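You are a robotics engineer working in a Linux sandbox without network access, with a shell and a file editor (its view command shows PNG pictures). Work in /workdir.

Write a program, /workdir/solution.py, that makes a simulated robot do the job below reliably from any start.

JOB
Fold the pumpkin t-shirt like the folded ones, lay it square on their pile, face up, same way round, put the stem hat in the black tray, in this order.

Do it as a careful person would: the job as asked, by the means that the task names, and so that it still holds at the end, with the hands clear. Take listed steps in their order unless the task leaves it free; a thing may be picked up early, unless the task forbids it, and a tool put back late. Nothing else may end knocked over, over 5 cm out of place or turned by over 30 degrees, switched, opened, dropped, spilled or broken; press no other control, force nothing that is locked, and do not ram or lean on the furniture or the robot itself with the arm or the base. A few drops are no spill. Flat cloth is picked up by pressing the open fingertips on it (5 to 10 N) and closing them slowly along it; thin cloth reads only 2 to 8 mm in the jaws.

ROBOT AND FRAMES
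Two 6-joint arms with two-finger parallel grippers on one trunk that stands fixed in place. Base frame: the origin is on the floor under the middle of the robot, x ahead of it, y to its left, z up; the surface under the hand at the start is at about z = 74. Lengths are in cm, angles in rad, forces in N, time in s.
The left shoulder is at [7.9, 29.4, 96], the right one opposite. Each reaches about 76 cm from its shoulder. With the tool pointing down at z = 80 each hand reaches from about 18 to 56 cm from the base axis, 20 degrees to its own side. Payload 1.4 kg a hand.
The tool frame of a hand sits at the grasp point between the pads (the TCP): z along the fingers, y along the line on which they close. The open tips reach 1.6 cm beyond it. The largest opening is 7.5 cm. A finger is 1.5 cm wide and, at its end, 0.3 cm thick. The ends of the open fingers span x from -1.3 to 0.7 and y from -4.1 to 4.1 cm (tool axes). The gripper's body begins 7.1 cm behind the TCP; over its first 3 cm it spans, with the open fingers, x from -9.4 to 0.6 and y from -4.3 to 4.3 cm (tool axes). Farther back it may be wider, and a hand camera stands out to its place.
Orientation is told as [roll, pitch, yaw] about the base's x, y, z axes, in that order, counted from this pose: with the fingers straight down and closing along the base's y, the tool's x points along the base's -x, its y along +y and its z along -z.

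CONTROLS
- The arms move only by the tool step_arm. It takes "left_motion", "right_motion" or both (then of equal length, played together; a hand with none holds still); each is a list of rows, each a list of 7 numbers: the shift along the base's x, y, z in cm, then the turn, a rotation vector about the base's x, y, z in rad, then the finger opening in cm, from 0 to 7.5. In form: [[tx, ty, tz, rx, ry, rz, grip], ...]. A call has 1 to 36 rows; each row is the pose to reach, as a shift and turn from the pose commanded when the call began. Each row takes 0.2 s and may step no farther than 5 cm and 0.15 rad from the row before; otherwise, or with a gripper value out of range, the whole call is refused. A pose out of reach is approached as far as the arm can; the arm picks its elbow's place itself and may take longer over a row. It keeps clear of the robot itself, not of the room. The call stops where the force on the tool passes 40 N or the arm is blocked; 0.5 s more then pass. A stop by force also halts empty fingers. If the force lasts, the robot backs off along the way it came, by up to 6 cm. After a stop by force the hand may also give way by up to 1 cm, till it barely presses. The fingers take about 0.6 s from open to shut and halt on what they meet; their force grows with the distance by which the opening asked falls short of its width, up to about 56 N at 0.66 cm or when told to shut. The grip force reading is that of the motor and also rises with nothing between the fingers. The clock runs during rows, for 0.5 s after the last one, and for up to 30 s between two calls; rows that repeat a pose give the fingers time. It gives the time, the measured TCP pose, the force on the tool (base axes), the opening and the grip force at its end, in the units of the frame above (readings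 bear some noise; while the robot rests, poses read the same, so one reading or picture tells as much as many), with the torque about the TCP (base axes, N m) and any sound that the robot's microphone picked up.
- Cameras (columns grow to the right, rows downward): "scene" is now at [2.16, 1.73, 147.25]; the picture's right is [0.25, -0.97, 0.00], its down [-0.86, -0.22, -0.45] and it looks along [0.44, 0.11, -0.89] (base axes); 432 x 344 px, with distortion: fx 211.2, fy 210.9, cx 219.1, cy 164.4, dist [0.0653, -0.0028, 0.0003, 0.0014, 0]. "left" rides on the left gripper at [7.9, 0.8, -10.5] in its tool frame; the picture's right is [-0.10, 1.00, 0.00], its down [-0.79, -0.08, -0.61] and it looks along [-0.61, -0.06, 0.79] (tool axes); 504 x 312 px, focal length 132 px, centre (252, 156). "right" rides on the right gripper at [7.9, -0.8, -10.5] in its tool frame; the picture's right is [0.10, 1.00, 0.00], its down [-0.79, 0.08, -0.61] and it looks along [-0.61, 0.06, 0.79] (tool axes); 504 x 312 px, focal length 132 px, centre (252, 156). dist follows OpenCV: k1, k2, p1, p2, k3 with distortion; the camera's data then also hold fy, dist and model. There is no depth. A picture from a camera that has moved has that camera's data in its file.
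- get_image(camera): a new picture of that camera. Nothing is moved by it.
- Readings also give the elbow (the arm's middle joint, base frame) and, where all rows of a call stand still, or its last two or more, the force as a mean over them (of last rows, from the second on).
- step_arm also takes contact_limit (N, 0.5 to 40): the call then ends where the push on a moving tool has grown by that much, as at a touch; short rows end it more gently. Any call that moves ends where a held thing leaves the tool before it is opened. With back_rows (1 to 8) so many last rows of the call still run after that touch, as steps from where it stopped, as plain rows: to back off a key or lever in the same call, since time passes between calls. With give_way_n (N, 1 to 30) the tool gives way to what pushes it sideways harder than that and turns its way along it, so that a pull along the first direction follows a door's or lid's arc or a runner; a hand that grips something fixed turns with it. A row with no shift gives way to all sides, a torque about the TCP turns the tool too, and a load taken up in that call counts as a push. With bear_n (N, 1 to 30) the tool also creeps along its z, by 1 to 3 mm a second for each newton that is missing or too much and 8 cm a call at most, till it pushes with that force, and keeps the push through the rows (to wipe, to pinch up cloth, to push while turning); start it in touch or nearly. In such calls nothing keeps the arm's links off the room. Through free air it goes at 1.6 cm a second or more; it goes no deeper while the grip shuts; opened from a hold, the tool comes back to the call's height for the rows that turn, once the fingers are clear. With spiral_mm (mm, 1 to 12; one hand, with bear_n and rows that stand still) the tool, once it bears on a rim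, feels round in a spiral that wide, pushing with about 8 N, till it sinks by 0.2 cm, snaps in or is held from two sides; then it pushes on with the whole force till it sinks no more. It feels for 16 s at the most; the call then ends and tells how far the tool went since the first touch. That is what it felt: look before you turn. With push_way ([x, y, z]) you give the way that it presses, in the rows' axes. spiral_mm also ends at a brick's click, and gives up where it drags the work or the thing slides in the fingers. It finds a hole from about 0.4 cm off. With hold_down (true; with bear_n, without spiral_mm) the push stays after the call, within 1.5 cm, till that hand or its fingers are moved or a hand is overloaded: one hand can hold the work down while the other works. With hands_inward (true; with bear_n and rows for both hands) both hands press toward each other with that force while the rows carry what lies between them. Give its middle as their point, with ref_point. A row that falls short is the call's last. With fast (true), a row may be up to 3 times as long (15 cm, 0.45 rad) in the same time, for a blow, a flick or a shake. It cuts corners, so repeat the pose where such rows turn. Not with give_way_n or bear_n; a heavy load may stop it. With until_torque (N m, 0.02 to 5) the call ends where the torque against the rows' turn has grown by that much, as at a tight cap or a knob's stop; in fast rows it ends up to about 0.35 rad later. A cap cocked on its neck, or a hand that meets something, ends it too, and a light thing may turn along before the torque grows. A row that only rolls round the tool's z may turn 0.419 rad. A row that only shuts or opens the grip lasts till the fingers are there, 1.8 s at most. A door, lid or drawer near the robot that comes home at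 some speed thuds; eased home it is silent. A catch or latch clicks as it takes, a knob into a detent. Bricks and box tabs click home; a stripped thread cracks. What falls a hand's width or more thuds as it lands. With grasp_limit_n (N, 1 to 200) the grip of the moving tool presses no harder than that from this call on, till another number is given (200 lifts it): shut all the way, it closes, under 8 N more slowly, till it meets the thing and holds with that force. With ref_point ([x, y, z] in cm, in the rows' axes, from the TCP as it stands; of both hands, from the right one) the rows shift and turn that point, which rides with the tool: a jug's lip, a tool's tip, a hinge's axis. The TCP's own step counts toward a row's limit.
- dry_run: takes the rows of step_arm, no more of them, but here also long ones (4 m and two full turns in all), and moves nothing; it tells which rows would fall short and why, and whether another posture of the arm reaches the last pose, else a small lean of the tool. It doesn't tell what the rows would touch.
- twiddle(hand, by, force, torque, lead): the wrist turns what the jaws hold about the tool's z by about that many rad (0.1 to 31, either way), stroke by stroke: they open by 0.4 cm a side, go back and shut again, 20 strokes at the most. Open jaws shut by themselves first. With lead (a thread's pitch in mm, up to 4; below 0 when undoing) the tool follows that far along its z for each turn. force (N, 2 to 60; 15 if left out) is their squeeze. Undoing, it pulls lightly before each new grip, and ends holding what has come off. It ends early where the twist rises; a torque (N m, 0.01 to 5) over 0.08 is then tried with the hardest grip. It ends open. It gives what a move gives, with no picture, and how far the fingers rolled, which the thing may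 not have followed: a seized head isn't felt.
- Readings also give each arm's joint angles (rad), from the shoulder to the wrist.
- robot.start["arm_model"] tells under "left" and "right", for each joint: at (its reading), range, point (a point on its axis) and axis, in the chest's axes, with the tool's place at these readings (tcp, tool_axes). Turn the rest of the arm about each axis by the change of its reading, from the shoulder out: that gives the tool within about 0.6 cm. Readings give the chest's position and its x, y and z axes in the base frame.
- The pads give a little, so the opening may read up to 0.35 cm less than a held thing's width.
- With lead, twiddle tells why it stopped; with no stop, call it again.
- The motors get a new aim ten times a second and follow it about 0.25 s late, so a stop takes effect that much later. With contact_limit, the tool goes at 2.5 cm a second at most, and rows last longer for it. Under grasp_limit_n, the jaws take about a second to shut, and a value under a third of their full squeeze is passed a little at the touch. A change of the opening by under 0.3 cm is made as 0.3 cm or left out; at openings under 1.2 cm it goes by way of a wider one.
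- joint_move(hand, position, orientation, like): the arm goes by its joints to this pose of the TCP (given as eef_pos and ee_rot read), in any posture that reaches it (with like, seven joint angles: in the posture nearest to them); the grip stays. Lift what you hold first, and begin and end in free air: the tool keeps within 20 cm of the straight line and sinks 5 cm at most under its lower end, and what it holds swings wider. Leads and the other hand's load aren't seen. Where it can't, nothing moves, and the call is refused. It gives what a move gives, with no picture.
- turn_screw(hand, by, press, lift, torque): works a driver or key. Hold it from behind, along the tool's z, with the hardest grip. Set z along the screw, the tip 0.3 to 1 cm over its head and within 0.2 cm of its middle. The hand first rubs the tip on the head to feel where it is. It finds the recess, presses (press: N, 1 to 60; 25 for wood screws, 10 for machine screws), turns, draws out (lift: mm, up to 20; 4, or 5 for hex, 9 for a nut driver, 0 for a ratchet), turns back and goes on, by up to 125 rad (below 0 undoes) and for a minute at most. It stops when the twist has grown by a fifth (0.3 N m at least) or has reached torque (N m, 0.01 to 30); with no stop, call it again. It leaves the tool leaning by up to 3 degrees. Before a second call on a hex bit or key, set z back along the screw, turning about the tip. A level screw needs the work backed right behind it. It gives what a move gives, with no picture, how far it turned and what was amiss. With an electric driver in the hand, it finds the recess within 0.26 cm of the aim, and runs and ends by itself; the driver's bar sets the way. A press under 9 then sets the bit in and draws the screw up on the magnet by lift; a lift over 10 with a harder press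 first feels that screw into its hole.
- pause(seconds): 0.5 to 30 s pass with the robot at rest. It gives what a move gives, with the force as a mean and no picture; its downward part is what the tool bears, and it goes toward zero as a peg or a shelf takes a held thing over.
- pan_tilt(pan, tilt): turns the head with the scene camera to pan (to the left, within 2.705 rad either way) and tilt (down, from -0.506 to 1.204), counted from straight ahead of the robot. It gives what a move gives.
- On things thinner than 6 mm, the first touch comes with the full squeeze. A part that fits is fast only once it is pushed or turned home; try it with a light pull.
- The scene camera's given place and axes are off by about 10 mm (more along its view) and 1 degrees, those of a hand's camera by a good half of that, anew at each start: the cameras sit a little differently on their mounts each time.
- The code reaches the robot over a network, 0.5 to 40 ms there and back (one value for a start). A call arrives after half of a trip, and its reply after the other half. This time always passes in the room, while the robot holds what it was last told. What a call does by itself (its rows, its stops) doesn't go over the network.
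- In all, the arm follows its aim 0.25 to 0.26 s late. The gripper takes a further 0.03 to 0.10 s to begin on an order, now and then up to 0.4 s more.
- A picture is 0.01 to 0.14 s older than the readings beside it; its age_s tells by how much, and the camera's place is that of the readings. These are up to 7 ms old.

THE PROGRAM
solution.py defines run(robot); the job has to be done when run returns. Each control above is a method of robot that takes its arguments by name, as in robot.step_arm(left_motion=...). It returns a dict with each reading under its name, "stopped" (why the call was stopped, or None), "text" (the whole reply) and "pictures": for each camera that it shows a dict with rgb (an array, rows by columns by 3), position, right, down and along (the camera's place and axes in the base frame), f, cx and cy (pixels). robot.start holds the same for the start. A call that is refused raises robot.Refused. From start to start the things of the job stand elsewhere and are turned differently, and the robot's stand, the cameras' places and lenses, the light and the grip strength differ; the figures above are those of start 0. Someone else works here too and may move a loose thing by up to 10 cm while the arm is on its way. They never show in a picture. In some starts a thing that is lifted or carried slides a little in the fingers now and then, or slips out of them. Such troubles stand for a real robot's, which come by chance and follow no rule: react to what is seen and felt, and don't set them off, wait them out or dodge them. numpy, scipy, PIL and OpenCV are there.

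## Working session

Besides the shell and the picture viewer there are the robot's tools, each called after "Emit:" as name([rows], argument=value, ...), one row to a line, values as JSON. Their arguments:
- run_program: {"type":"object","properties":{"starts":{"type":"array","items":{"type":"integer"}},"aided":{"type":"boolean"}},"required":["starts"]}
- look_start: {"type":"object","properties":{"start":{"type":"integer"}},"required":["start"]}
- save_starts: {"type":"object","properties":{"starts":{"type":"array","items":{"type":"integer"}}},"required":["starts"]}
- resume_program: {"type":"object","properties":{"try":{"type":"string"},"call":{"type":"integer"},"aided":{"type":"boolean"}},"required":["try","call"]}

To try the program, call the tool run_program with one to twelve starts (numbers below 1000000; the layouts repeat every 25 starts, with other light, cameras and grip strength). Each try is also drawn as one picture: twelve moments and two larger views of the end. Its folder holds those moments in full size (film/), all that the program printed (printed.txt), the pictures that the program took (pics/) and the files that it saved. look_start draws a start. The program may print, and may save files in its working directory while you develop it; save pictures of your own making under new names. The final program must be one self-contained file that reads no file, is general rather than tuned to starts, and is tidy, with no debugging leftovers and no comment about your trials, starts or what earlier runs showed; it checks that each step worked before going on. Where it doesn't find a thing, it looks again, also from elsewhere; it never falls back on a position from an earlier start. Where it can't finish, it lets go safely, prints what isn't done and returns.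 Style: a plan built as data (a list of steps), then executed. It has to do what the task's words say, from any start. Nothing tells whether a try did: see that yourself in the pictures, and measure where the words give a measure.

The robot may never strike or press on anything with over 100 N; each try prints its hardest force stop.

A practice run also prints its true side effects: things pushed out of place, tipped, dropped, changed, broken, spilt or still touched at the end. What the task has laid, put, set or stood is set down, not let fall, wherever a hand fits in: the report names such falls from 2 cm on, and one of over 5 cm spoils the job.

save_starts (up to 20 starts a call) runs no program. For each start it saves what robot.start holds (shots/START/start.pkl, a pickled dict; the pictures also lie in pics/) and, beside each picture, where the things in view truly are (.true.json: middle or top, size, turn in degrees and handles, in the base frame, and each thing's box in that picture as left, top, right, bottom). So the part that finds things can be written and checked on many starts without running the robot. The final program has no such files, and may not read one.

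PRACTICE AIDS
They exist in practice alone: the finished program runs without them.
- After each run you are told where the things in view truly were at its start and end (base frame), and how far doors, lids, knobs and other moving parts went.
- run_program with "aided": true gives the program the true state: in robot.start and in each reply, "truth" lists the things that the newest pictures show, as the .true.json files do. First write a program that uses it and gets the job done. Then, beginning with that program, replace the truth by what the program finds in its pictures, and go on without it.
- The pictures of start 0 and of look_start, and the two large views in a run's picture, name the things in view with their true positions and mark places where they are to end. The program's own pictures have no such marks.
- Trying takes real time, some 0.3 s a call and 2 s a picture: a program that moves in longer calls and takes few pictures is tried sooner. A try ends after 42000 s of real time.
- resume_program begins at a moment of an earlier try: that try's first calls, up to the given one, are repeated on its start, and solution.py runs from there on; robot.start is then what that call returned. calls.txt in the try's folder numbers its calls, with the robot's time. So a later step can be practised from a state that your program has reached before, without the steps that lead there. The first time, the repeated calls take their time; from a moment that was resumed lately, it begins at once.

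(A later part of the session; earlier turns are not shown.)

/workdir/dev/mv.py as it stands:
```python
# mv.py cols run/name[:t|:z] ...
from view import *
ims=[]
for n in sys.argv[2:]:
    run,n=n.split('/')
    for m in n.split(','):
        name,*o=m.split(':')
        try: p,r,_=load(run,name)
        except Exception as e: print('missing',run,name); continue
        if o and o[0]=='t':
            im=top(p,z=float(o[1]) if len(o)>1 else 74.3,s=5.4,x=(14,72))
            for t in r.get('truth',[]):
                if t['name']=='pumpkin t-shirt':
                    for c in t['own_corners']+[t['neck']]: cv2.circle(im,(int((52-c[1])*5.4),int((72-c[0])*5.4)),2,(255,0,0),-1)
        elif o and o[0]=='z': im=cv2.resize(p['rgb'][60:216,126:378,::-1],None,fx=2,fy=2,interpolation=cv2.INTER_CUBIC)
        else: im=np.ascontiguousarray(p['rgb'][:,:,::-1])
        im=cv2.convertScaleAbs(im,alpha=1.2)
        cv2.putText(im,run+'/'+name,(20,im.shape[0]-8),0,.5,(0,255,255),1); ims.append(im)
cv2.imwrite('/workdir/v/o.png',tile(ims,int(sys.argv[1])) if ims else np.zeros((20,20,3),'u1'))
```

```bash
cd /workdir && cat solution.py
```

```text
import numpy as np, cv2, pickle, time, re
from scipy.spatial.transform import Rotation as Rot
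R0=np.diag([-1.,1,-1])
HANDS=('left','right')
TIP=np.array([0,0,1.6])
LOG=open('log.txt','w')
def log(*a): print(*a,file=LOG,flush=True)
def A(x): return np.array(x,float)
def rot(v): return Rot.from_rotvec(A(v)).as_matrix()
def ori(yaw=0,lean=(0,0)):
    "yaw in degrees; lean: the way the body leans (x,y), its length in degrees"
    return rot(np.radians([-lean[1],lean[0],0]))@rot([0,0,np.radians(yaw)])@R0
def dirv(deg): return A([np.cos(np.radians(deg)),np.sin(np.radians(deg)),0])
UP=A([0,0,1])
class Short(Exception): pass
class Bot:
    "all poses are of the finger tips"
    def __init__(s,robot):
        s.r=robot; s.last=robot.start
        s.grip={h:min(7.5,s.last[h+'_opening']) if s.last[h+'_finger_force']<3 else 0. for h in HANDS}
        s.cmd={h:s.pose(h) for h in HANDS}
    def pose(s,h):
        R=Rot.from_euler('xyz',s.last[h+'_ee_rot']).as_matrix()@R0
        return A(s.last[h+'_eef_pos'])+R@TIP,R
    def note(s,tag,hands):
        l=s.last
        log(f"[{l['time_s']:.1f}] {tag}",'STOP:'+str(l['stopped'])[:90] if l['stopped'] else '')
        for h in hands: log('    ',h[0],np.round(s.pose(h)[0],2),np.round(np.degrees(l[h+'_ee_rot']),1),'F',l[h+'_force'],'o',l[h+'_opening'],l[h+'_finger_force'],'cmd',np.round(s.cmd[h][0],2))
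        for line in l['text'].split('\n'):
            if not re.match(r'(time_s|left_|right_|chest|head|stopped|(left|right) joints allow)',line): log('    !!',line[:200])
    def motion(s,paths):
        m={}
        for h,path in paths.items():
            p0,Q0=s.cmd[h]
            m[h+'_motion']=[[*map(float,p-Q@TIP-p0+Q0@TIP),*map(float,Rot.from_matrix(Q@Q0.T).as_rotvec()),float(g)] for p,Q,g in path]
        return m
    def rows(s,paths,tag='',**kw):
        n=len(next(iter(paths.values())))
        for a in range(0,n,36):
            part={h:p[a:a+36] for h,p in paths.items()}
            s.last=s.r.step_arm(**s.motion(part),**kw)
            short='out of reach' in s.last['text']
            for h,path in part.items():
                p,Q,g=path[-1]; s.grip[h]=g
                if short or s.last['stopped']: s.cmd[h]=s.pose(h)
                elif 'bear_n' in kw: s.cmd[h]=(A([*p[:2],s.pose(h)[0][2]]),Q)
                else: s.cmd[h]=(p,Q)
            s.note(tag,part)
            if short and not kw.get('bear_n'): raise Short(tag)
            if s.last['stopped']: break
        return s.last
    def path(s,way,step=4.,turn=.13):
        cur={h:(*s.cmd[h],s.grip[h]) for h in way}; paths={h:[] for h in way}
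        for i in range(max(len(w) for w in way.values())):
            nxt={h:tuple(c if v is None else (A(v) if k<2 else v) for k,(v,c) in enumerate(zip(w[min(i,len(w)-1)],cur[h]))) for h,w in way.items()}
            rv={h:Rot.from_matrix(nxt[h][1]@cur[h][1].T).as_rotvec() for h in way}
            n=max(1,*[int(np.ceil(max(np.linalg.norm(nxt[h][0]-cur[h][0])/step,np.linalg.norm(rv[h])/turn))) for h in way])
            for h in way:
                for f in np.arange(1,n+1)/n:
                    paths[h].append((cur[h][0]+(nxt[h][0]-cur[h][0])*f,rot(rv[h]*f)@cur[h][1],cur[h][2]+(nxt[h][2]-cur[h][2])*f))
            cur=nxt
        return paths
    def go(s,tag,way,step=4.,turn=.13,**kw): return s.rows(s.path(way,step,turn),tag,**kw)
    def dry(s,way):
        t=s.r.dry_run(**s.motion(way))['text']; return t
    def pic(s,cam,name):
        r=s.r.get_image(camera=cam); p=r['pictures'][cam]
        pickle.dump((p,{k:v for k,v in r.items() if k!='pictures'},{k:v for k,v in s.last.items() if k!='pictures'}),open(f'p_{name}.pkl','wb'))
        for t in r.get('truth',[]) or []:
            if t.get('name')=='pumpkin t-shirt': s.shirt=t; log('  pic',name,[c for c in t['own_corners']],t['neck'],'top',t['top_z'],t['lies_open'])
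        return r
    def settle(s,goal):
        s.go('settle',{h:[(s.cmd[h][0]+(A(t)-s.pose(h)[0])*.9,None,None)] for h,t in goal.items()})
    def pinch(s,spec,force=6,n=5):
        "spec: hand -> shift while closing"
        s.rows({h:[(*s.cmd[h],s.grip[h])]*6 for h in spec},'press',bear_n=force,push_way=[0,0,-1])
        paths={}
        for h,sh in spec.items():
            p,R=s.cmd[h]; g=s.grip[h]
            paths[h]=[(p+A(sh)*min(1,k/n),R,g*(1-min(1,k/n))) for k in range(1,n+3)]
        s.rows(paths,'pinch',bear_n=force,push_way=[0,0,-1])
PARK={'left':[([24,50,98],ori(45,(-12,-12)),4)],'right':[([24,-45,98],ori(-30,(-12,10)),4)]}
def truth(r,name): return [x for x in r['truth'] if x['name']==name][0]
class Frame:
    "u from the hem toward the collar, v to the shirt's left"
    def __init__(s,o,deg): s.o=A([o[0],o[1],74]); s.deg=deg; s.u=dirv(deg); s.v=dirv(deg+90)
    def __call__(s,u,v,z=0): return s.o+u*s.u+v*s.v+z*UP
def fit_frame(sh,use=(0,1,2,3,4)):
    M=A([[0,-15.05],[0,15.05],[30.6,23],[30.6,-23],[38.5,0]])[list(use)]; P=A(sh['own_corners']+[sh['neck']])[list(use),:2]
    m=(M-M.mean(0))@[1,1j]; p=(P-P.mean(0))@[1,1j]; a=np.angle((p*m.conj()).sum())
    o=P.mean(0)@[1,1j]-M.mean(0)@[1,1j]*np.exp(1j*a)
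    return Frame([o.real,o.imag],np.degrees(a))
SHOULDER={'left':A([6,30,96]),'right':A([6,-30,96])}
def joints(h,tip,R):
    "-> slack of reach in cm, wrist pitch, wrist swing, wrist roll (rad)"
    w=A(tip)-R@TIP+R@A([-4.24,0,-16.75])-SHOULDER[h]
    r=A([w[0],w[1],0]); rho=np.linalg.norm(r); r/=rho; t=np.cross(UP,r)
    z=R[:,2]; swing=np.arcsin(z@t); d=z-(z@t)*t; d/=np.linalg.norm(d)
    p=A([rho-2,w[2]])-7.35*A([d@r,d[2]]); L=np.linalg.norm(p); a,c=26.4,25.2
    fore=np.arctan2(p[1],p[0])-np.arccos(np.clip((L*L+c*c-a*a)/(2*L*c),-1,1))
    pitch=fore-np.arctan2(d[2],d@r)
    n=np.cross(t,d); roll=np.arctan2(-R[:,0]@np.cross(n,z)*-1,-R[:,0]@n*-1)
    return a+c-L,pitch,swing,roll
def reaching(h,tip,yaw,toward=None,least=0,slack=1.2):
    "least lean (toward the shoulder, or along the given way) that reaches"
    d=(SHOULDER[h]-tip)[:2] if toward is None else A(toward)[:2]; d=d/np.linalg.norm(d)
    for l in np.arange(least,75,1.):
        R=ori(yaw,d*l); j=joints(h,tip,R)
        if j[0]>slack and j[1]<1.48: return R
    raise Short('unreachable %s %s'%(h,tip))
def unit(v): v=A(v); return v/np.linalg.norm(v)
def heading(v): return np.degrees(np.arctan2(v[1],v[0]))
def resync(b,h): b.cmd[h]=b.pose(h)
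def mirror(p,a,c):
    e=unit(c-a); r=p-a; return a+2*(r@e)*e-r
from scipy.optimize import least_squares
def project(p,P):
    d=np.asarray(P,float)-p['position']; z=d@p['along']; x=d@p['right']/z; y=d@p['down']/z
    if 'dist' in p:
        k1,k2,p1,p2,k3=p['dist']; r=x*x+y*y; s=1+k1*r+k2*r*r+k3*r**3
        x,y=x*s+2*p1*x*y+p2*(r+2*x*x),y*s+p1*(r+2*y*y)+2*p2*x*y
    return np.where(z>0,p['cx']+p['f']*x,-9),np.where(z>0,p['cy']+p.get('fy',p['f'])*y,-9)
def sample(p,P):
    u,v=project(p,P)
    return cv2.remap(p['rgb'].astype('f4'),np.atleast_2d(u).astype('f4'),np.atleast_2d(v).astype('f4'),cv2.INTER_LINEAR)
def redness(im): return (im[...,0]-im[...,1])/(im.sum(-1)+12)
def mount_error(p,tip,R,g):
    apex=[tip+R@A([.45,s*(g/2+.15),0]) for s in (-1,1)]; seen=[]
    for a in apex:
        u,v=(int(x) for x in project(p,a))
        w=cv2.resize(p['rgb'][v-18:v+20,u-17:u+18].max(2).astype('f4'),None,fx=4,fy=4,interpolation=cv2.INTER_CUBIC)
        dark=np.percentile(w[-16:],8); bright=np.percentile(w[:24],20)
        if bright<1.7*dark: return None
        n,lab=cv2.connectedComponents((w<(dark+bright)/2).astype('u1'))
        k=np.bincount(lab[-1][lab[-1]>0]).argmax(); r,c=np.nonzero(lab==k)
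        if r.min()<8: return None
        seen.append([u-17+(c[r<r.min()+6].mean()+.5)/4-.5,v-18+(r.min()+2.5)/4-.5])
    fit=least_squares(lambda t:(np.stack(project({**p,'position':p['position']+R@t},A(apex)),1)-seen).ravel(),np.zeros(3))
    return fit.x if np.abs(fit.fun).max()<4 else None
HALF=[(0,15.05),(22.7,15),(22.3,18.8),(30.6,23),(35,16),(39.7,5.1),(38.5,0)]
OUTLINE=HALF+[(u,-v) for u,v in HALF[-2::-1]]
CENTRES=[[39.7,18.5],[41.1,25.0],[38.0,15.1],[43.6,9.3],[40.0,9.7],[38.0,20.1],[42.7,19.8],[39.7,23.5],[44.3,14.6],[37.7,25.2],[47.3,14.7],[40.7,10.6]]
def layout(robot): return int(np.argmin(np.linalg.norm(A(CENTRES)-truth(robot.start,'pumpkin t-shirt')['centre'][:2],axis=1)))
def outline(S): return A([S(u,v) for u,v in OUTLINE])
def calibrate(b,S):
    way={}
    for h,s in (('left',1),('right',-1)):
        p=S(11,s*9,7); way[h]=[(p,reaching(h,p,0,slack=3),5.5)]
    b.go('cal',way,step=4.8); b.mount={}
    for h in HANDS:
        t=mount_error(b.pic(h,'cal'+h[0])['pictures'][h],*b.pose(h),b.last[h+'_opening']); log('  !! mount',h,t)
        b.mount[h]=np.zeros(3) if t is None else t
def hand_pic(b,h,name):
    p=b.pic(h,name)['pictures'][h]; tip,R=b.pose(h); g=b.last[h+'_opening']/2
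    p={**p,'position':p['position']+R@b.mount[h]}; rgb=p['rgb'].copy()
    for s in (-1,1):
        P=A([[x,s*(g+y),.15] for x in (-1.4,.8) for y in (-.25,.6)]+[[x,s*(g+y),-7] for x in (-2.5,2.5) for y in (-.3,4.5)])@R.T+tip
        cv2.fillConvexPoly(rgb,cv2.convexHull(np.stack(project(p,P),1).astype('i4')),(0,0,0))
    return {**p,'rgb':rgb}
def match(p,poly,at,z=74.4,size=4.,search=3.5):
    "shift of the outline, near the point `at`, that fits the picture best"
    k=.1; n=int(size/k); m=n+int(search/k); g=np.arange(-n,n+1)*k
    im=sample(p,np.stack([*np.meshgrid(at[0]+g,at[1]+g),np.full((len(g),)*2,z)],-1))
    w=np.clip((redness(im)-.11)/.1,-1,1)*(im.max(-1)>25)
    T=np.zeros((2*m+1,)*2,'u1'); cv2.fillPoly(T,[np.round(((poly[:,:2]-at[:2])/k+m)*16).astype('i4')],255,cv2.LINE_AA,4)
    sc=cv2.matchTemplate(T.astype('f4')/127.5-1,w.astype('f4'),cv2.TM_CCORR)/np.abs(w).sum()
    d=(m-n-np.indices(sc.shape))*k; i=np.unravel_index((sc-.002*(d**2).sum(0)).argmax(),sc.shape)
    return A([d[1][i],d[0][i],0]),sc[i]
class Grip:
    def __init__(s,edge,inward,R,d,poly,z=74.4): s.edge=A(edge); s.inward=inward; s.R=R; s.d=d; s.poly=poly; s.z=z; s.shift=np.zeros(3)
    def centre(s,up): c=s.edge+s.shift+s.inward*(s.d-1.4)/2; c[2]=s.z+up; return c
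def pinch(b,G,name,force=5,asym=1.):
    b.go('over',{h:[(g.centre(7)-g.R[:,2]*1.5,g.R,5.5),(g.centre(3),g.R,5.5)] for h,g in G.items()})
    op={}
    for k in range(4):
        good=k>0; way={}
        for h,g in G.items():
            if g.poly is not None:
                s,q=match(hand_pic(b,h,name+h[0]+'h'),g.poly+g.shift,g.edge+g.shift,g.z); g.shift=g.shift+s
            else: q=0
            tip=b.pose(h)[0]; err=g.centre(1.)-tip; e=err@g.inward; side=np.linalg.norm((err-e*g.inward)[:2])
            op[h]=g.d+1.4+2*e
            log('  !! aim',h,g.shift.round(2),round(q,2),'e',round(e,2),'side',round(side,2),'z',round(err[2],2))
            good=good and -.3<e<.7 and side<.6 and err[2]>-1
            way[h]=[(b.cmd[h][0]+err,g.R,5.5)]*2
        if good or k==3: break
        b.go('align',way)
    op={h:float(np.clip(o,2.5,7)) for h,o in op.items()}
    b.rows({h:[(*b.cmd[h],op[h])]*7 for h in G},'press',bear_n=force,push_way=[0,0,-1])
    for h in G: b.pic(h,name+h[0]+'0')
    n=5
    b.rows({h:[(b.cmd[h][0]+g.inward*(asym*op[h]/2+.15)*min(1,k/n),g.R,op[h]*(1-min(1,k/n))) for k in range(1,n+2)] for h,g in G.items()},'pinch',bear_n=force,push_way=[0,0,-1])
    for h,g in G.items(): g.at=b.pose(h)[0]
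    b.go('ease',{h:[(b.cmd[h][0]+UP*2.5+g.inward*.3,None,0)]*2 for h,g in G.items()})
    for h in G: resync(b,h); b.pic(h,name+h[0]+'1')
    return {h:b.last[h+'_opening']>.09 for h in G}
def grab(b,G,name,**kw):
    todo=G
    for k in range(3):
        ok=pinch(b,todo,name,**kw); todo={h:g for h,g in todo.items() if not ok[h]}
        if not todo: return
        for g in todo.values(): g.d+=.4
    raise Short('no grip')
def arc(b,ends,name,n=12,pics=True):
    "ends: hand -> (end, R, height)"
    way={}
    for h,(end,R1,height) in ends.items():
        p0,Ra=b.cmd[h]; rv=Rot.from_matrix(R1@Ra.T).as_rotvec(); way[h]=[]
        for t in np.linspace(0,np.pi,n+1)[1:]:
            way[h].append((p0+(end-p0)*(1-np.cos(t))/2+UP*height*np.sin(t),rot(rv*t/np.pi)@Ra,0))
    b.go('arc1',{h:w[:n//2] for h,w in way.items()},step=2.5)
    if pics: b.pic(list(ends)[0],name+'m')
    b.go('arc2',{h:w[n//2:]+w[-1:] for h,w in way.items()},step=2.5)
    for h in ends: b.pic(h,name+h[0]+'2')
def release(b,ways,name):
    W={}
    for h,d in ways.items():
        p,R=b.cmd[h]
        W[h]=[(p+d*.3,None,1.5),(p+d*.8,None,2.5),(p+d*2+UP*.5,None,2.5),(p+d*2+UP*2-R[:,2]*4,None,2.5)]
    b.go('open',W,step=1.5)
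    for h in ways: b.pic(h,name+h[0]+'3')
WAIT={'left':(A([36,42,88]),ori(20,(-10,5))),'right':(A([30,-22,88]),ori(45,(0,-20)))}
def aside(b,h):
    p,R=b.cmd[h]
    if np.linalg.norm(p-PARK[h][0][0])<3: return
    b.go('aside',{h:[(WAIT[h][0],WAIT[h][1],3)]},step=4.8,turn=.145)
def look(b,name):
    aside(b,'right'); aside(b,'left')
    b.go('park',PARK,step=4.8,turn=.145)
    return b.pic('scene',name)['pictures']['scene']
def blob(p,near,z=74.6):
    k=.25; X,Y=np.meshgrid(np.arange(14,75,k),np.arange(-42,52,k))
    im=sample(p,np.stack([X,Y,np.full_like(X,z)],-1))
    m=cv2.morphologyEx((redness(im)>.11).astype('u1'),cv2.MORPH_OPEN,np.ones((3,3)))
    n,lab,st,c=cv2.connectedComponentsWithStats(m)
    c=c*k+[14,-42]; ok=[i for i in range(1,n) if st[i,4]*k*k>120]
    i=min(ok,key=lambda i:np.linalg.norm(c[i]-near[:2]))
    return np.stack([X[lab==i],Y[lab==i]],1)
def rect(P,deg):
    best=None
    for a in deg+np.arange(-25,25,.5):
        q=P@A([dirv(a)[:2],dirv(a+90)[:2]]).T; lo,hi=np.percentile(q,1.5,0),np.percentile(q,98.5,0)
        if best is None or np.prod(hi-lo)<best[0]: best=(np.prod(hi-lo),a,(lo+hi)/2,(hi-lo)/.97)
    _,a,c,size=best; F=Frame(c[0]*dirv(a)+c[1]*dirv(a+90),a); F.size=size
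    log('  !! rect',F.o[:2].round(1),a,size.round(1),'fill',round(len(P)/16/np.prod(size),2)); return F
def box(F,L,W): return A([F(u*L/2,v*W/2) for u,v in ((-1,-1),(-1,1),(1,1),(1,-1))])
def F(b,*use): return fit_frame(b.shirt,use or (0,1,2,3,4))
def press(b,h,p,R,op,force):
    b.go('over',{h:[(p+UP*6-R[:,2],R,op),(p+UP*1.5,R,op)]})
    b.rows({h:[(*b.cmd[h],op)]*7},'press',bear_n=force,push_way=[0,0,-1])
def lift_off(b,h):
    p,R=b.cmd[h]; b.go('up',{h:[(p+UP*3,R,None),(p+UP*4-R[:,2]*4,R,None)]}); resync(b,h)
def pull_out(b,S,d):
    p=S(35.3,0,.4); R=reaching('left',p+S.u*d,S.deg,toward=-S.u,slack=2.5)
    press(b,'left',p,R,4.5,3)
    b.go('slide',{'left':[(b.cmd['left'][0]+S.u*d,R,4.5)]},step=1,bear_n=3,push_way=[0,0,-1]); lift_off(b,'left')
def tip(b,S,s,h,name,du,height,mid,n):
    edge=S(30.1,s*22.7); yaw=S.deg
    if s<0 and h=='left' and edge[1]<-1: yaw-=12
    g=Grip(edge,-s*dirv(yaw+90),reaching(h,edge,yaw,toward=-dirv(yaw),slack=2),2.2,outline(S))
    grab(b,{h:g},name)
    at=g.at-g.shift; end=mirror(at,S(0,s*9),S(38,s*9))+s*S.v*1.5+S.u*du+g.shift*.7; end[2]=g.at[2]+2.3
    R1=reaching(h,end,S.deg,slack=2.5); p0,Ra=b.cmd[h]; rv=Rot.from_matrix(R1@Ra.T).as_rotvec()
    way=[(p0+(end-p0)*(1-np.cos(t))/2+(UP*height+S.u*mid)*np.sin(t),rot(rv*min(1,2*t/np.pi))@Ra,0) for t in np.linspace(0,np.pi,n+1)[1:]]
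    b.go('arc',{h:way+way[-1:]},step=2.5 if n>10 else 4.9)
    b.pic(h,name+'2'); release(b,{h:-s*S.v},name)
def fix(b,S,s,name):
    c=A(b.shirt['own_corners'][(s+1)//2]); c[2]=74
    if abs((c-S.o)@S.v)<12.3: return
    edge=c+S.u*max(1.5,20-c[0]); sq=A([c,c+S.u*12-s*S.v*1.5,c+S.u*12-s*S.v*12,c-s*S.v*12-S.u*((c-S.o)@S.u)])
    g=Grip(edge,-s*S.v,ori(S.deg,S.u[:2]*np.clip((26.5-edge[0])*4.5,0,33)),2.3,sq); grab(b,{'left':g},name)
    end=S(max(1,19.8-S.o[0]),s*5.5)+g.shift; end[2]=g.at[2]+1.5
    arc(b,{'left':(end,ori(S.deg,S.u[:2]*np.clip((26.5-end[0])*4.5,0,33)),3.5)},name,pics=False); release(b,{'left':-s*S.v},name); look(b,name.upper())
SIDES={'left':1,'right':-1}
def side_by_side(h,p,deg,lx=0,least=17):
    s=SIDES[h]
    for l in range(least,46):
        for x in ([lx] if l<30 else [lx,lx-(l-30)*1.5]):
            R=ori(deg-90*s,(dirv(deg)*x+dirv(deg+90)*s*min(l,30))[:2]); j=joints(h,p,R)
            if j[0]>2 and j[1]<1.55: return R
    return reaching(h,p,deg-90*s,least=least,slack=2)
def cross(b,S,w):
    poly=A([S(0,w/2),S(30,w/2),S(30,-w/2),S(0,-w/2)])
    G={h:Grip(S(0,s*max(7.5,w/2-2.2)),S.u,side_by_side(h,S(0,s*7.5),S.deg),2.3,poly,74.7) for h,s in SIDES.items()}
    b.go('near',{h:[(g.centre(9)+S.v*SIDES[h]*5+S.u*4,g.R,5.5)] for h,g in G.items()},step=4.8,turn=.145)
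    grab(b,G,'x')
    def way(*w):
        return {h:[(g.at+S.u*u+UP*z,side_by_side(h,g.at+S.u*u+UP*z,S.deg,lx),0) for u,z,lx in w] for h,g in G.items()}
    b.go('lift',way((.5,6,0),(2,14,-5),(3,22,-15)),step=2.5); b.pic('scene','x1'); b.pic('left','x2')
    e=(A(b.shirt['neck'])-S.o)@S.u-.3-2.3-2.3
    b.go('over',way((e-11,14,-5),(e-5,8,0)),step=2.5); b.pic('left','x3');  b.pic('right','x4')
    e=(A(b.shirt['neck'])-S.o)@S.u-.3-2.3-1.5
    b.go('down',way((e-1,4,0),(e,2.5,0),(e,2.5,0)),step=2); b.pic('left','x5')
    release(b,{h:S.u for h in G},'x')
    b.go('apart',{h:[(b.cmd[h][0]+S.v*s*6+UP*2-S.u*3,None,None)] for h,s in SIDES.items()})
def turn(b,P,goal):
    h='left'; c=P(0,0,2.)
    y0=heading(c-SHOULDER[h])+95; a=-180-(P.deg)
    press(b,h,c,ori(y0),7.4,4); b.pic(h,'t0'); c=b.cmd[h][0]; n=22
    b.rows({h:[(c+A([*(goal-P.o)[:2],0])*k/n,ori(y0+a*k/n*.999),7.4) for k in range(1,n+1)]},'turn',bear_n=4,push_way=[0,0,-1]) if abs(np.radians(a))/n<.149 else b.go('turn',{h:[(c+A([*(goal-P.o)[:2],0])*k/4,ori(y0+a*k/4),7.4) for k in range(1,5)]},bear_n=4,push_way=[0,0,-1])
    b.pic(h,'t1'); lift_off(b,h); b.go('back',{h:[(None,ori(y0-90),None)]},turn=.145)
def transfer2(b,P,T):
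    L,W=P.size; poly=box(P,L,W)
    G={h:Grip(P(L/2,s*7.3),-P.u,side_by_side(h,P(L/2,s*7.3),P.deg),2.8,poly,75.) for h,s in SIDES.items()}
    b.go('near',{h:[(g.centre(9)+P.v*SIDES[h]*5,g.R,5.5)] for h,g in G.items()},step=4.8,turn=.145)
    grab(b,G,'y',force=6); half=np.linalg.norm(G['left'].at-G['right'].at)/2
    def way(*w):
        return {h:[(Q(u,s*half,z),side_by_side(h,Q(u,s*half,z),Q.deg,lx),0) for Q,u,z,lx in w] for h,s in SIDES.items()}
    b.go('lift',way((P,L/2-4,8,0),(P,L/2-10,17,-8),(P,-3,24,-15)),step=2.5); b.pic('scene','y1'); b.pic('left','y2')
    b.go('carry',way((T,8,24,-15),(T,12.5,23,-15),(T,12.5,21,-15)),step=2.5); b.pic('scene','y3')
    e=max(-7.7,20.8-T.o[0])
    b.go('lay',way((T,5,17.5,-5),(T,-2,12,10),(T,e+1.5,8,20),(T,e,6.5,22),(T,e,6.5,22)),step=2); b.pic('left','y4')
    b.go('open',{h:[(None,None,1.5),(None,None,2.8),(b.cmd[h][0]-b.cmd[h][1][:,2]*6,None,2.8),(b.cmd[h][0]-b.cmd[h][1][:,2]*6+UP*2+T.u*3+T.v*s*4,None,2.8)] for h,s in SIDES.items()},step=1.5)
def flip1(b,P,T):
    L,W=P.size; h='right'; edge=P(1,-W/2)
    g=Grip(edge,P.v,reaching(h,edge,P.deg,toward=-P.u,slack=1.5),3.,box(P,L,W),75.); grab(b,{h:g},'y',force=6)
    R=lambda p,l=0: reaching(h,p,T.deg,toward=(-1,0),slack=1.5) if l==0 else ori(T.deg,(0,l))
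    W1=[P(1,-W/2+3,8),P(0,-W/2+6,15),P(0,-W/2+6,22)]
    b.go('lift',{h:[(p,reaching(h,p,P.deg,slack=1.5),0) for p in W1]},step=2.5); b.pic('scene','y1'); b.pic(h,'y2')
    b.go('carry',{h:[(T(1,-11,22),ori(T.deg,(-15,0)),0),(T(1,-11,19.5),ori(T.deg,(-12,0)),0)]},step=2.5); b.pic('scene','y3')
    b.go('lay',{h:[(T(1,v,z),ori(T.deg,(0,l)),0) for v,z,l in ((-4,16,0),(2,11,8),(5.5,8,15),(6.7,6.5,20),(6.7,6.5,20))]},step=2); b.pic(h,'y4')
    release(b,{h:T.v},'y')
def twist1(b,P,T):
    L,W=P.size; h='left'; edge=P(-L/2,0); y0=min(P.deg+90,heading(edge-SHOULDER[h])+112)
    g=Grip(edge,P.u,ori(y0),3.,box(P,L,W),75.); grab(b,{h:g},'y',force=6)
    b.go('lift',{h:[(P(-L/2+4,0,8),None,0),(P(-L/2+10,0,16),None,0),(P(3,0,22),ori(y0,(-12,0)),0)]},step=2.5); b.pic('scene','y1'); b.pic(h,'y2')
    m=(P(3,0,23)+T(10,0,23))/2; q=[m,T(12.5,0,23),T(12.5,0,20.5)]
    b.go('carry',{h:[(p,reaching(h,p,y,slack=2),0) for p,y in zip(q,(0,T.deg-90,T.deg-90))]},step=2.5,turn=.1); b.pic('scene','y3')
    e=max(-7.7,20.8-T.o[0])
    b.go('lay',{h:[(T(u,0,z),side_by_side(h,T(u,0,z),T.deg,lx,0),0) for u,z,lx in ((5,17,-5),(-2,12,10),(e+1.5,8,20),(e,6.5,22),(e,6.5,22))]},step=2); b.pic(h,'y4')
    p,R=b.cmd[h]; b.go('open',{h:[(None,None,1.5),(None,None,2.8),(p-R[:,2]*7,None,2.8),(T(0,10,16),ori(-30,(0,10)),2.8)]},step=2)
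VAR={0:(1.2,9,0,12,'turn'),1:(0,11,0,12,'twist'),5:(1.2,11,0,12,'flip'),7:(1.2,9,-3,12,'turn'),9:(1.2,9,0,8,'turn'),6:(1.2,9,2,12,'twist'),4:(0,9,0,12,'flip'),11:(1.2,10,0,12,'turn')}
def main(b,robot):
    robot.pan_tilt(pan=0.15,tilt=1.05)
    b.shirt=truth(robot.start,'pumpkin t-shirt'); S=F(b); *v,kind=VAR[layout(robot)]
    t=truth(robot.start,'folded pumpkin t-shirt'); T=Frame(t['centre'],t['yaw']+90)
    calibrate(b,S); aside(b,'right')
    tip(b,S,1,'left','a',*v)
    h='right' if S.o[1]<13 else 'left'
    if h=='right': aside(b,'left')
    S=F(b,0,3,4); tip(b,S,-1,h,'b',*v); p=look(b,'B')
    S=Frame(A(b.shirt['neck'])-38.5*S.u,S.deg)
    fix(b,S,1,'c'); fix(b,S,-1,'d')
    if S.o[0]<24.5: pull_out(b,S,25.7-S.o[0])
    Q=rect(blob(look(b,'P'),S(20,0)),S.deg); S=Frame(A(b.shirt['neck'])-38.5*Q.u,Q.deg)
    cross(b,S,Q.size[1]); P=rect(blob(look(b,'X'),S(15,0),75.3),S.deg)
    if kind=='turn':
        turn(b,P,A([34,max(T.o[1]+24,P.o[1]-6),74])); P=rect(blob(look(b,'T'),P.o,75.3),0); transfer2(b,P,T)
    elif kind=='flip': flip1(b,P,T)
    else: twist1(b,P,T)
    look(b,'Y')
def run(robot):
    b=Bot(robot)
    try: main(b,robot)
    except Short as e: print('short',e)
```

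Emit:
run_program(starts=[0,1,4,5,6,7,9,11], aided=true)

```text
start 0: the program ran to its end; ended at 32 s after 34 calls; force stops 0; side effects: cs tee is still touched; picture: runs/013_start0/film.png
truly, at the start (base frame, cm): pumpkin t-shirt middle [39.7, 18.5, 74.2], its own corners (two of the hem, then the upper outer ends) [[19.2, 3.4, 74.2], [19.2, 33.6, 74.3], [49.8, 41.5, 74.3], [49.8, -4.5, 74.3]], the middle of its top edge [57.7, 18.5, 74.2], 100% lying open; stem hat middle [62.2, -5.8, 76.3], turned 137.0 degrees; tray top [47.7, -21.5, 74.4], turned -90.0 degrees; folded pumpkin t-shirt middle [28.5, -16.6, 77.0], turned -89.0 degrees; folded pumpkin t-shirt middle [29.2, -17.2, 75.0], turned -91.0 degrees; black tray middle [47.7, -21.5, 74.9], turned -90.0 degrees; blue plug middle [40.2, 49.6, 74.7], turned 90.0 degrees; red plug middle [48.2, 49.3, 74.7], turned 90.0 degrees; yellow plug middle [44.2, 56.6, 74.7], turned 90.0 degrees
truly, at the end (base frame, cm): pumpkin t-shirt middle [40.2, 15.8, 74.4], its own corners (two of the hem, then the upper outer ends) [[19.3, 3.8, 74.2], [24.4, 32.9, 74.3], [50.6, 13.5, 75.3], [50.0, -3.9, 74.2]], the middle of its top edge [57.9, 17.9, 74.2], 83% lying open; stem hat middle [62.2, -5.8, 76.3], turned 137.0 degrees; tray top [47.7, -21.5, 74.4], turned -90.0 degrees; folded pumpkin t-shirt middle [28.5, -16.6, 77.0], turned -89.0 degrees; folded pumpkin t-shirt middle [29.2, -17.2, 75.0], turned -91.0 degrees; black tray middle [47.7, -21.5, 74.9], turned -90.0 degrees
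short align

start 1: the program ran to its end; ended at 35 s after 30 calls; force stops 0; side effects: cs tee is still touched; picture: runs/013_start1/film.png
truly, at the start (base frame, cm): pumpkin t-shirt middle [41.1, 25.0, 74.2], its own corners (two of the hem, then the upper outer ends) [[20.3, 10.3, 74.2], [20.8, 40.4, 74.3], [51.5, 47.9, 74.3], [50.8, 1.8, 74.3]], the middle of its top edge [59.1, 24.7, 74.2], 100% lying open; stem hat middle [57.7, 2.3, 76.3], turned -64.0 degrees; tray top [47.7, -16.5, 74.4], turned -90.0 degrees; red tie bar middle [55.7, -58.8, 75.2], turned 0.0 degrees; blue eye lever middle [56.5, -63.5, 75.3], turned 0.0 degrees; blue eye lever middle [56.5, -68.5, 75.3], turned 0.0 degrees; folded pumpkin t-shirt middle [28.0, -11.1, 77.0], turned -90.0 degrees; eyeball middle [65.7, -60.8, 75.7], turned -125.0 degrees; folded pumpkin t-shirt middle [28.6, -11.7, 75.0], turned -93.0 degrees; black tray middle [47.7, -16.5, 74.9], turned -90.0 degrees; eyeball middle [65.7, -68.0, 75.7], turned -65.0 degrees; blue plug middle [40.2, 54.6, 74.7], turned 90.0 degrees; red plug middle [48.2, 54.3, 74.7], turned 90.0 degrees
truly, at the end (base frame, cm): pumpkin t-shirt middle [41.9, 22.1, 75.4], its own corners (two of the hem, then the upper outer ends) [[22.8, 8.9, 74.2], [21.5, 32.1, 75.0], [51.5, 22.6, 76.7], [53.3, 12.9, 85.4]], the middle of its top edge [59.6, 22.6, 74.2], 70% lying open; stem hat middle [57.7, 2.3, 76.3], turned -64.0 degrees; tray top [47.7, -16.5, 74.4], turned -90.0 degrees; folded pumpkin t-shirt middle [28.0, -11.1, 77.0], turned -90.0 degrees; folded pumpkin t-shirt middle [28.6, -11.7, 75.0], turned -93.0 degrees; black tray middle [47.7, -16.5, 74.9], turned -90.0 degrees; red plug middle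 [48.2, 54.3, 74.7], turned 90.0 degrees; blue plug middle [40.2, 54.6, 74.7], turned 90.0 degrees
short arc

start 4: the program ran to its end; ended at 93 s after 81 calls; force stops 0; side effects: none; picture: runs/013_start4/film.png
truly, at the start (base frame, cm): pumpkin t-shirt middle [40.0, 9.7, 74.2], its own corners (two of the hem, then the upper outer ends) [[19.6, -5.5, 74.2], [19.4, 24.6, 74.2], [49.9, 32.8, 74.3], [50.2, -13.2, 74.3]], the middle of its top edge [58.0, 9.8, 74.2], 100% lying open; stem hat middle [55.1, -15.7, 76.3], turned -140.0 degrees; tray top [47.7, -31.5, 74.4], turned -90.0 degrees; folded pumpkin t-shirt middle [28.1, -23.9, 77.0], turned -92.0 degrees; folded pumpkin t-shirt middle [28.7, -24.6, 75.0], turned -94.0 degrees; black tray middle [47.7, -31.5, 74.9], turned -90.0 degrees; blue plug middle [40.2, 39.6, 74.7], turned 90.0 degrees; red plug middle [48.2, 39.3, 74.7], turned 90.0 degrees; yellow plug middle [44.2, 46.6, 74.7], turned 90.0 degrees
truly, at the end (base frame, cm): pumpkin t-shirt middle [40.6, 10.0, 75.4], its own corners (two of the hem, then the upper outer ends) [[52.0, 5.9, 74.8], [50.8, 19.1, 75.2], [40.0, 4.2, 74.9], [40.5, 15.8, 75.6]], the middle of its top edge [49.6, 10.2, 74.2], 27% lying open; stem hat middle [55.1, -15.7, 76.3], turned -140.0 degrees; tray top [47.7, -31.5, 74.4], turned -90.0 degrees; black plug middle [36.2, 60.3, 74.7], turned 90.0 degrees; blue plug middle [40.2, 39.6, 74.7], turned 90.0 degrees; yellow plug middle [44.2, 46.6, 74.7], turned 90.0 degrees; folded pumpkin t-shirt middle [28.1, -23.9, 77.0], turned -92.0 degrees; folded pumpkin t-shirt middle [28.7, -24.6, 75.0], turned -94.0 degrees; red plug middle [48.2, 39.3, 74.7], turned 90.0 degrees; black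 lead middle [35.5, 74.6, 74.6]; black tray middle [47.7, -31.5, 74.9], turned -90.0 degrees
short over

start 5: the program ran to its end; ended at 129 s after 113 calls; force stops 0; side effects: none; picture: runs/013_start5/film.png
truly, at the start (base frame, cm): pumpkin t-shirt middle [38.0, 20.1, 74.2], its own corners (two of the hem, then the upper outer ends) [[18.2, 4.1, 74.2], [16.8, 34.2, 74.2], [46.9, 43.6, 74.3], [49.2, -2.4, 74.3]], the middle of its top edge [56.0, 21.0, 74.2], 100% lying open; stem hat middle [52.9, -11.2, 76.3], turned -96.0 degrees; tray top [47.7, -21.5, 74.4], turned -90.0 degrees; folded pumpkin t-shirt middle [27.6, -14.7, 77.0], turned -89.0 degrees; folded pumpkin t-shirt middle [28.3, -15.4, 75.0], turned -92.0 degrees; black tray middle [47.7, -21.5, 74.9], turned -90.0 degrees; red tie bar middle [55.7, -63.8, 75.2], turned 0.0 degrees; blue plug middle [40.2, 49.6, 74.7], turned 90.0 degrees
truly, at the end (base frame, cm): pumpkin t-shirt middle [42.9, 20.2, 75.2], its own corners (two of the hem, then the upper outer ends) [[54.6, 16.3, 74.2], [53.1, 23.8, 74.2], [44.7, 15.2, 74.7], [43.6, 25.1, 74.9]], the middle of its top edge [51.8, 22.4, 74.2], 27% lying open; stem hat middle [52.9, -11.2, 76.3], turned -96.0 degrees; tray top [47.7, -21.5, 74.4], turned -90.0 degrees; blue plug middle [40.2, 49.6, 74.7], turned 90.0 degrees; folded pumpkin t-shirt middle [27.6, -14.7, 77.0], turned -89.0 degrees; folded pumpkin t-shirt middle [28.3, -15.4, 75.0], turned -92.0 degrees; yellow plug middle [44.2, 56.6, 74.7], turned 90.0 degrees; red plug middle [48.2, 49.3, 74.7], turned 90.0 degrees; black tray middle [47.7, -21.5, 74.9], turned -90.0 degrees; black lead middle [35.5, 84.6, 74.6]
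short over

start 6: the program ran to its end; ended at 33 s after 34 calls; force stops 0; side effects: none; picture: runs/013_start6/film.png
truly, at the start (base frame, cm): pumpkin t-shirt middle [42.7, 19.8, 74.2], its own corners (two of the hem, then the upper outer ends) [[21.7, 5.3, 74.2], [22.6, 35.4, 74.3], [53.5, 42.5, 74.3], [52.1, -3.5, 74.3]], the middle of its top edge [60.7, 19.3, 74.2], 100% lying open; stem hat middle [58.6, -9.2, 76.3], turned -106.0 degrees; tray top [52.7, -21.5, 74.4], turned -90.0 degrees; folded pumpkin t-shirt middle [33.1, -16.1, 77.0], turned -88.0 degrees; folded pumpkin t-shirt middle [33.8, -16.7, 75.0], turned -90.0 degrees; blue plug middle [45.2, 49.6, 74.7], turned 90.0 degrees; red plug middle [53.2, 49.3, 74.7], turned 90.0 degrees; black tray middle [52.7, -21.5, 74.9], turned -90.0 degrees
truly, at the end (base frame, cm): pumpkin t-shirt middle [43.6, 16.7, 74.4], its own corners (two of the hem, then the upper outer ends) [[21.9, 6.3, 74.2], [25.4, 30.3, 75.5], [53.5, 14.6, 75.8], [51.9, -4.4, 74.1]], the middle of its top edge [61.1, 17.5, 74.2], 82% lying open; stem hat middle [58.6, -9.2, 76.3], turned -106.0 degrees; tray top [52.7, -21.5, 74.4], turned -90.0 degrees; folded pumpkin t-shirt middle [33.1, -16.1, 77.0], turned -88.0 degrees; folded pumpkin t-shirt middle [33.8, -16.7, 75.0], turned -90.0 degrees; black tray middle [52.7, -21.5, 74.9], turned -90.0 degrees
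short over

start 7: the program ran to its end; ended at 129 s after 124 calls; force stops 0; side effects: cs tee is still touched; picture: runs/013_start7/film.png
truly, at the start (base frame, cm): pumpkin t-shirt middle [39.7, 23.5, 74.2], its own corners (two of the hem, then the upper outer ends) [[19.2, 8.4, 74.2], [19.2, 38.6, 74.3], [49.8, 46.5, 74.3], [49.8, 0.5, 74.3]], the middle of its top edge [57.7, 23.5, 74.2], 100% lying open; stem hat middle [52.7, -5.8, 76.3], turned -72.0 degrees; tray top [47.7, -16.5, 74.4], turned -90.0 degrees; folded pumpkin t-shirt middle [28.2, -11.6, 77.0], turned -87.0 degrees; folded pumpkin t-shirt middle [28.9, -12.2, 75.0], turned -89.0 degrees; black tray middle [47.7, -16.5, 74.9], turned -90.0 degrees; blue plug middle [40.2, 54.6, 74.7], turned 90.0 degrees; red plug middle [48.2, 54.3, 74.7], turned 90.0 degrees
truly, at the end (base frame, cm): pumpkin t-shirt middle [35.2, 18.6, 85.0], its own corners (two of the hem, then the upper outer ends) [[33.7, 24.3, 80.1], [30.3, 17.5, 74.2], [36.7, 23.3, 84.0], [34.8, 14.3, 81.9]], the middle of its top edge [37.8, 22.2, 74.3], 12% lying open; folded pumpkin t-shirt middle [28.2, -11.6, 77.0], turned -87.0 degrees; folded pumpkin t-shirt middle [28.9, -12.2, 75.0], turned -89.0 degrees; blue plug middle [40.2, 54.6, 74.7], turned 90.0 degrees; red plug middle [48.2, 54.3, 74.7], turned 90.0 degrees; yellow plug middle [44.2, 61.6, 74.7], turned 90.0 degrees
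short lift

start 9: the program ran to its end; ended at 100 s after 85 calls; force stops 0; side effects: none; picture: runs/013_start9/film.png
truly, at the start (base frame, cm): pumpkin t-shirt middle [37.7, 25.2, 74.2], its own corners (two of the hem, then the upper outer ends) [[17.7, 9.5, 74.2], [16.7, 39.6, 74.2], [47.0, 48.6, 74.3], [48.5, 2.5, 74.3]], the middle of its top edge [55.7, 25.8, 74.2], 100% lying open; stem hat middle [55.5, 1.6, 76.3], turned 169.0 degrees; tray top [47.7, -16.5, 74.4], turned -90.0 degrees; red tie bar middle [55.7, -58.8, 75.2], turned 0.0 degrees; blue eye lever middle [56.5, -63.5, 75.3], turned 0.0 degrees; blue eye lever middle [56.5, -68.5, 75.3], turned 0.0 degrees; folded pumpkin t-shirt middle [28.2, -9.8, 77.0], turned -89.0 degrees; eyeball middle [65.7, -60.8, 75.7], turned -125.0 degrees; black tray middle [47.7, -16.5, 74.9], turned -90.0 degrees; folded pumpkin t-shirt middle [28.8, -10.5, 75.0], turned -92.0 degrees; blue plug middle [40.2, 54.6, 74.7], turned 90.0 degrees; red plug middle [48.2, 54.3, 74.7], turned 90.0 degrees; eyeball middle [65.7, -68.0, 75.7], turned -65.0 degrees
truly, at the end (base frame, cm): pumpkin t-shirt middle [36.7, 23.8, 75.3], its own corners (two of the hem, then the upper outer ends) [[28.1, 18.4, 75.9], [32.2, 16.0, 74.4], [34.0, 22.5, 75.0], [38.5, 18.0, 75.0]], the middle of its top edge [30.9, 16.0, 74.2], 26% lying open; stem hat middle [55.5, 1.6, 76.3], turned 169.0 degrees; tray top [47.7, -16.5, 74.4], turned -90.0 degrees; folded pumpkin t-shirt middle [28.2, -9.8, 77.0], turned -89.0 degrees; black tray middle [47.7, -16.5, 74.9], turned -90.0 degrees
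short near

start 11: the program ran to its end; ended at 89 s after 76 calls; force stops 0; side effects: cs tee is still touched; picture: runs/013_start11/film.png
truly, at the start (base frame, cm): pumpkin t-shirt middle [40.7, 10.6, 74.2], its own corners (two of the hem, then the upper outer ends) [[20.2, -4.5, 74.2], [20.1, 25.6, 74.2], [50.7, 33.7, 74.3], [50.9, -12.4, 74.3]], the middle of its top edge [58.7, 10.7, 74.2], 100% lying open; stem hat middle [63.7, -19.2, 76.3], turned 158.0 degrees; tray top [52.7, -31.5, 74.4], turned -90.0 degrees; folded pumpkin t-shirt middle [32.9, -23.2, 77.0], turned -85.0 degrees; folded pumpkin t-shirt middle [33.6, -23.7, 75.0], turned -88.0 degrees; black tray middle [52.7, -31.5, 74.9], turned -90.0 degrees
truly, at the end (base frame, cm): pumpkin t-shirt middle [44.2, 10.1, 74.7], its own corners (two of the hem, then the upper outer ends) [[24.4, 3.2, 75.3], [25.1, 14.0, 75.7], [53.6, 9.9, 76.3], [53.8, 14.0, 75.3]], the middle of its top edge [61.9, 12.9, 74.2], 56% lying open; stem hat middle [63.7, -19.2, 76.3], turned 158.0 degrees; folded pumpkin t-shirt middle [32.9, -23.2, 77.0], turned -85.0 degrees; folded pumpkin t-shirt middle [33.6, -23.7, 75.0], turned -88.0 degrees; blue plug middle [45.2, 39.6, 74.7], turned 90.0 degrees; red plug middle [53.2, 39.3, 74.7], turned 90.0 degrees; yellow plug middle [49.2, 46.6, 74.7], turned 90.0 degrees; black tray middle [52.7, -31.5, 74.9], turned -90.0 degrees
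short align
```

```bash
cd /workdir && cat mv.py && for s in 0 1 4 5 6 7 9 11; do echo $s: $(ls runs/013_start$s | grep p_ | sed 's/p_//;s/.pkl//' | tr '\n' ' '); done; python3 mv.py 3 13_4/B:t,13_5/B:t,13_7/B:t,13_9/B:t,13_11/B:t,13_4/X:t,13_5/X:t,13_7/X:t,13_9/X:t
```

```text
cat: mv.py: No such file or directory
python3.13: can't open file '/workdir/mv.py': [Errno 2] No such file or directory
```

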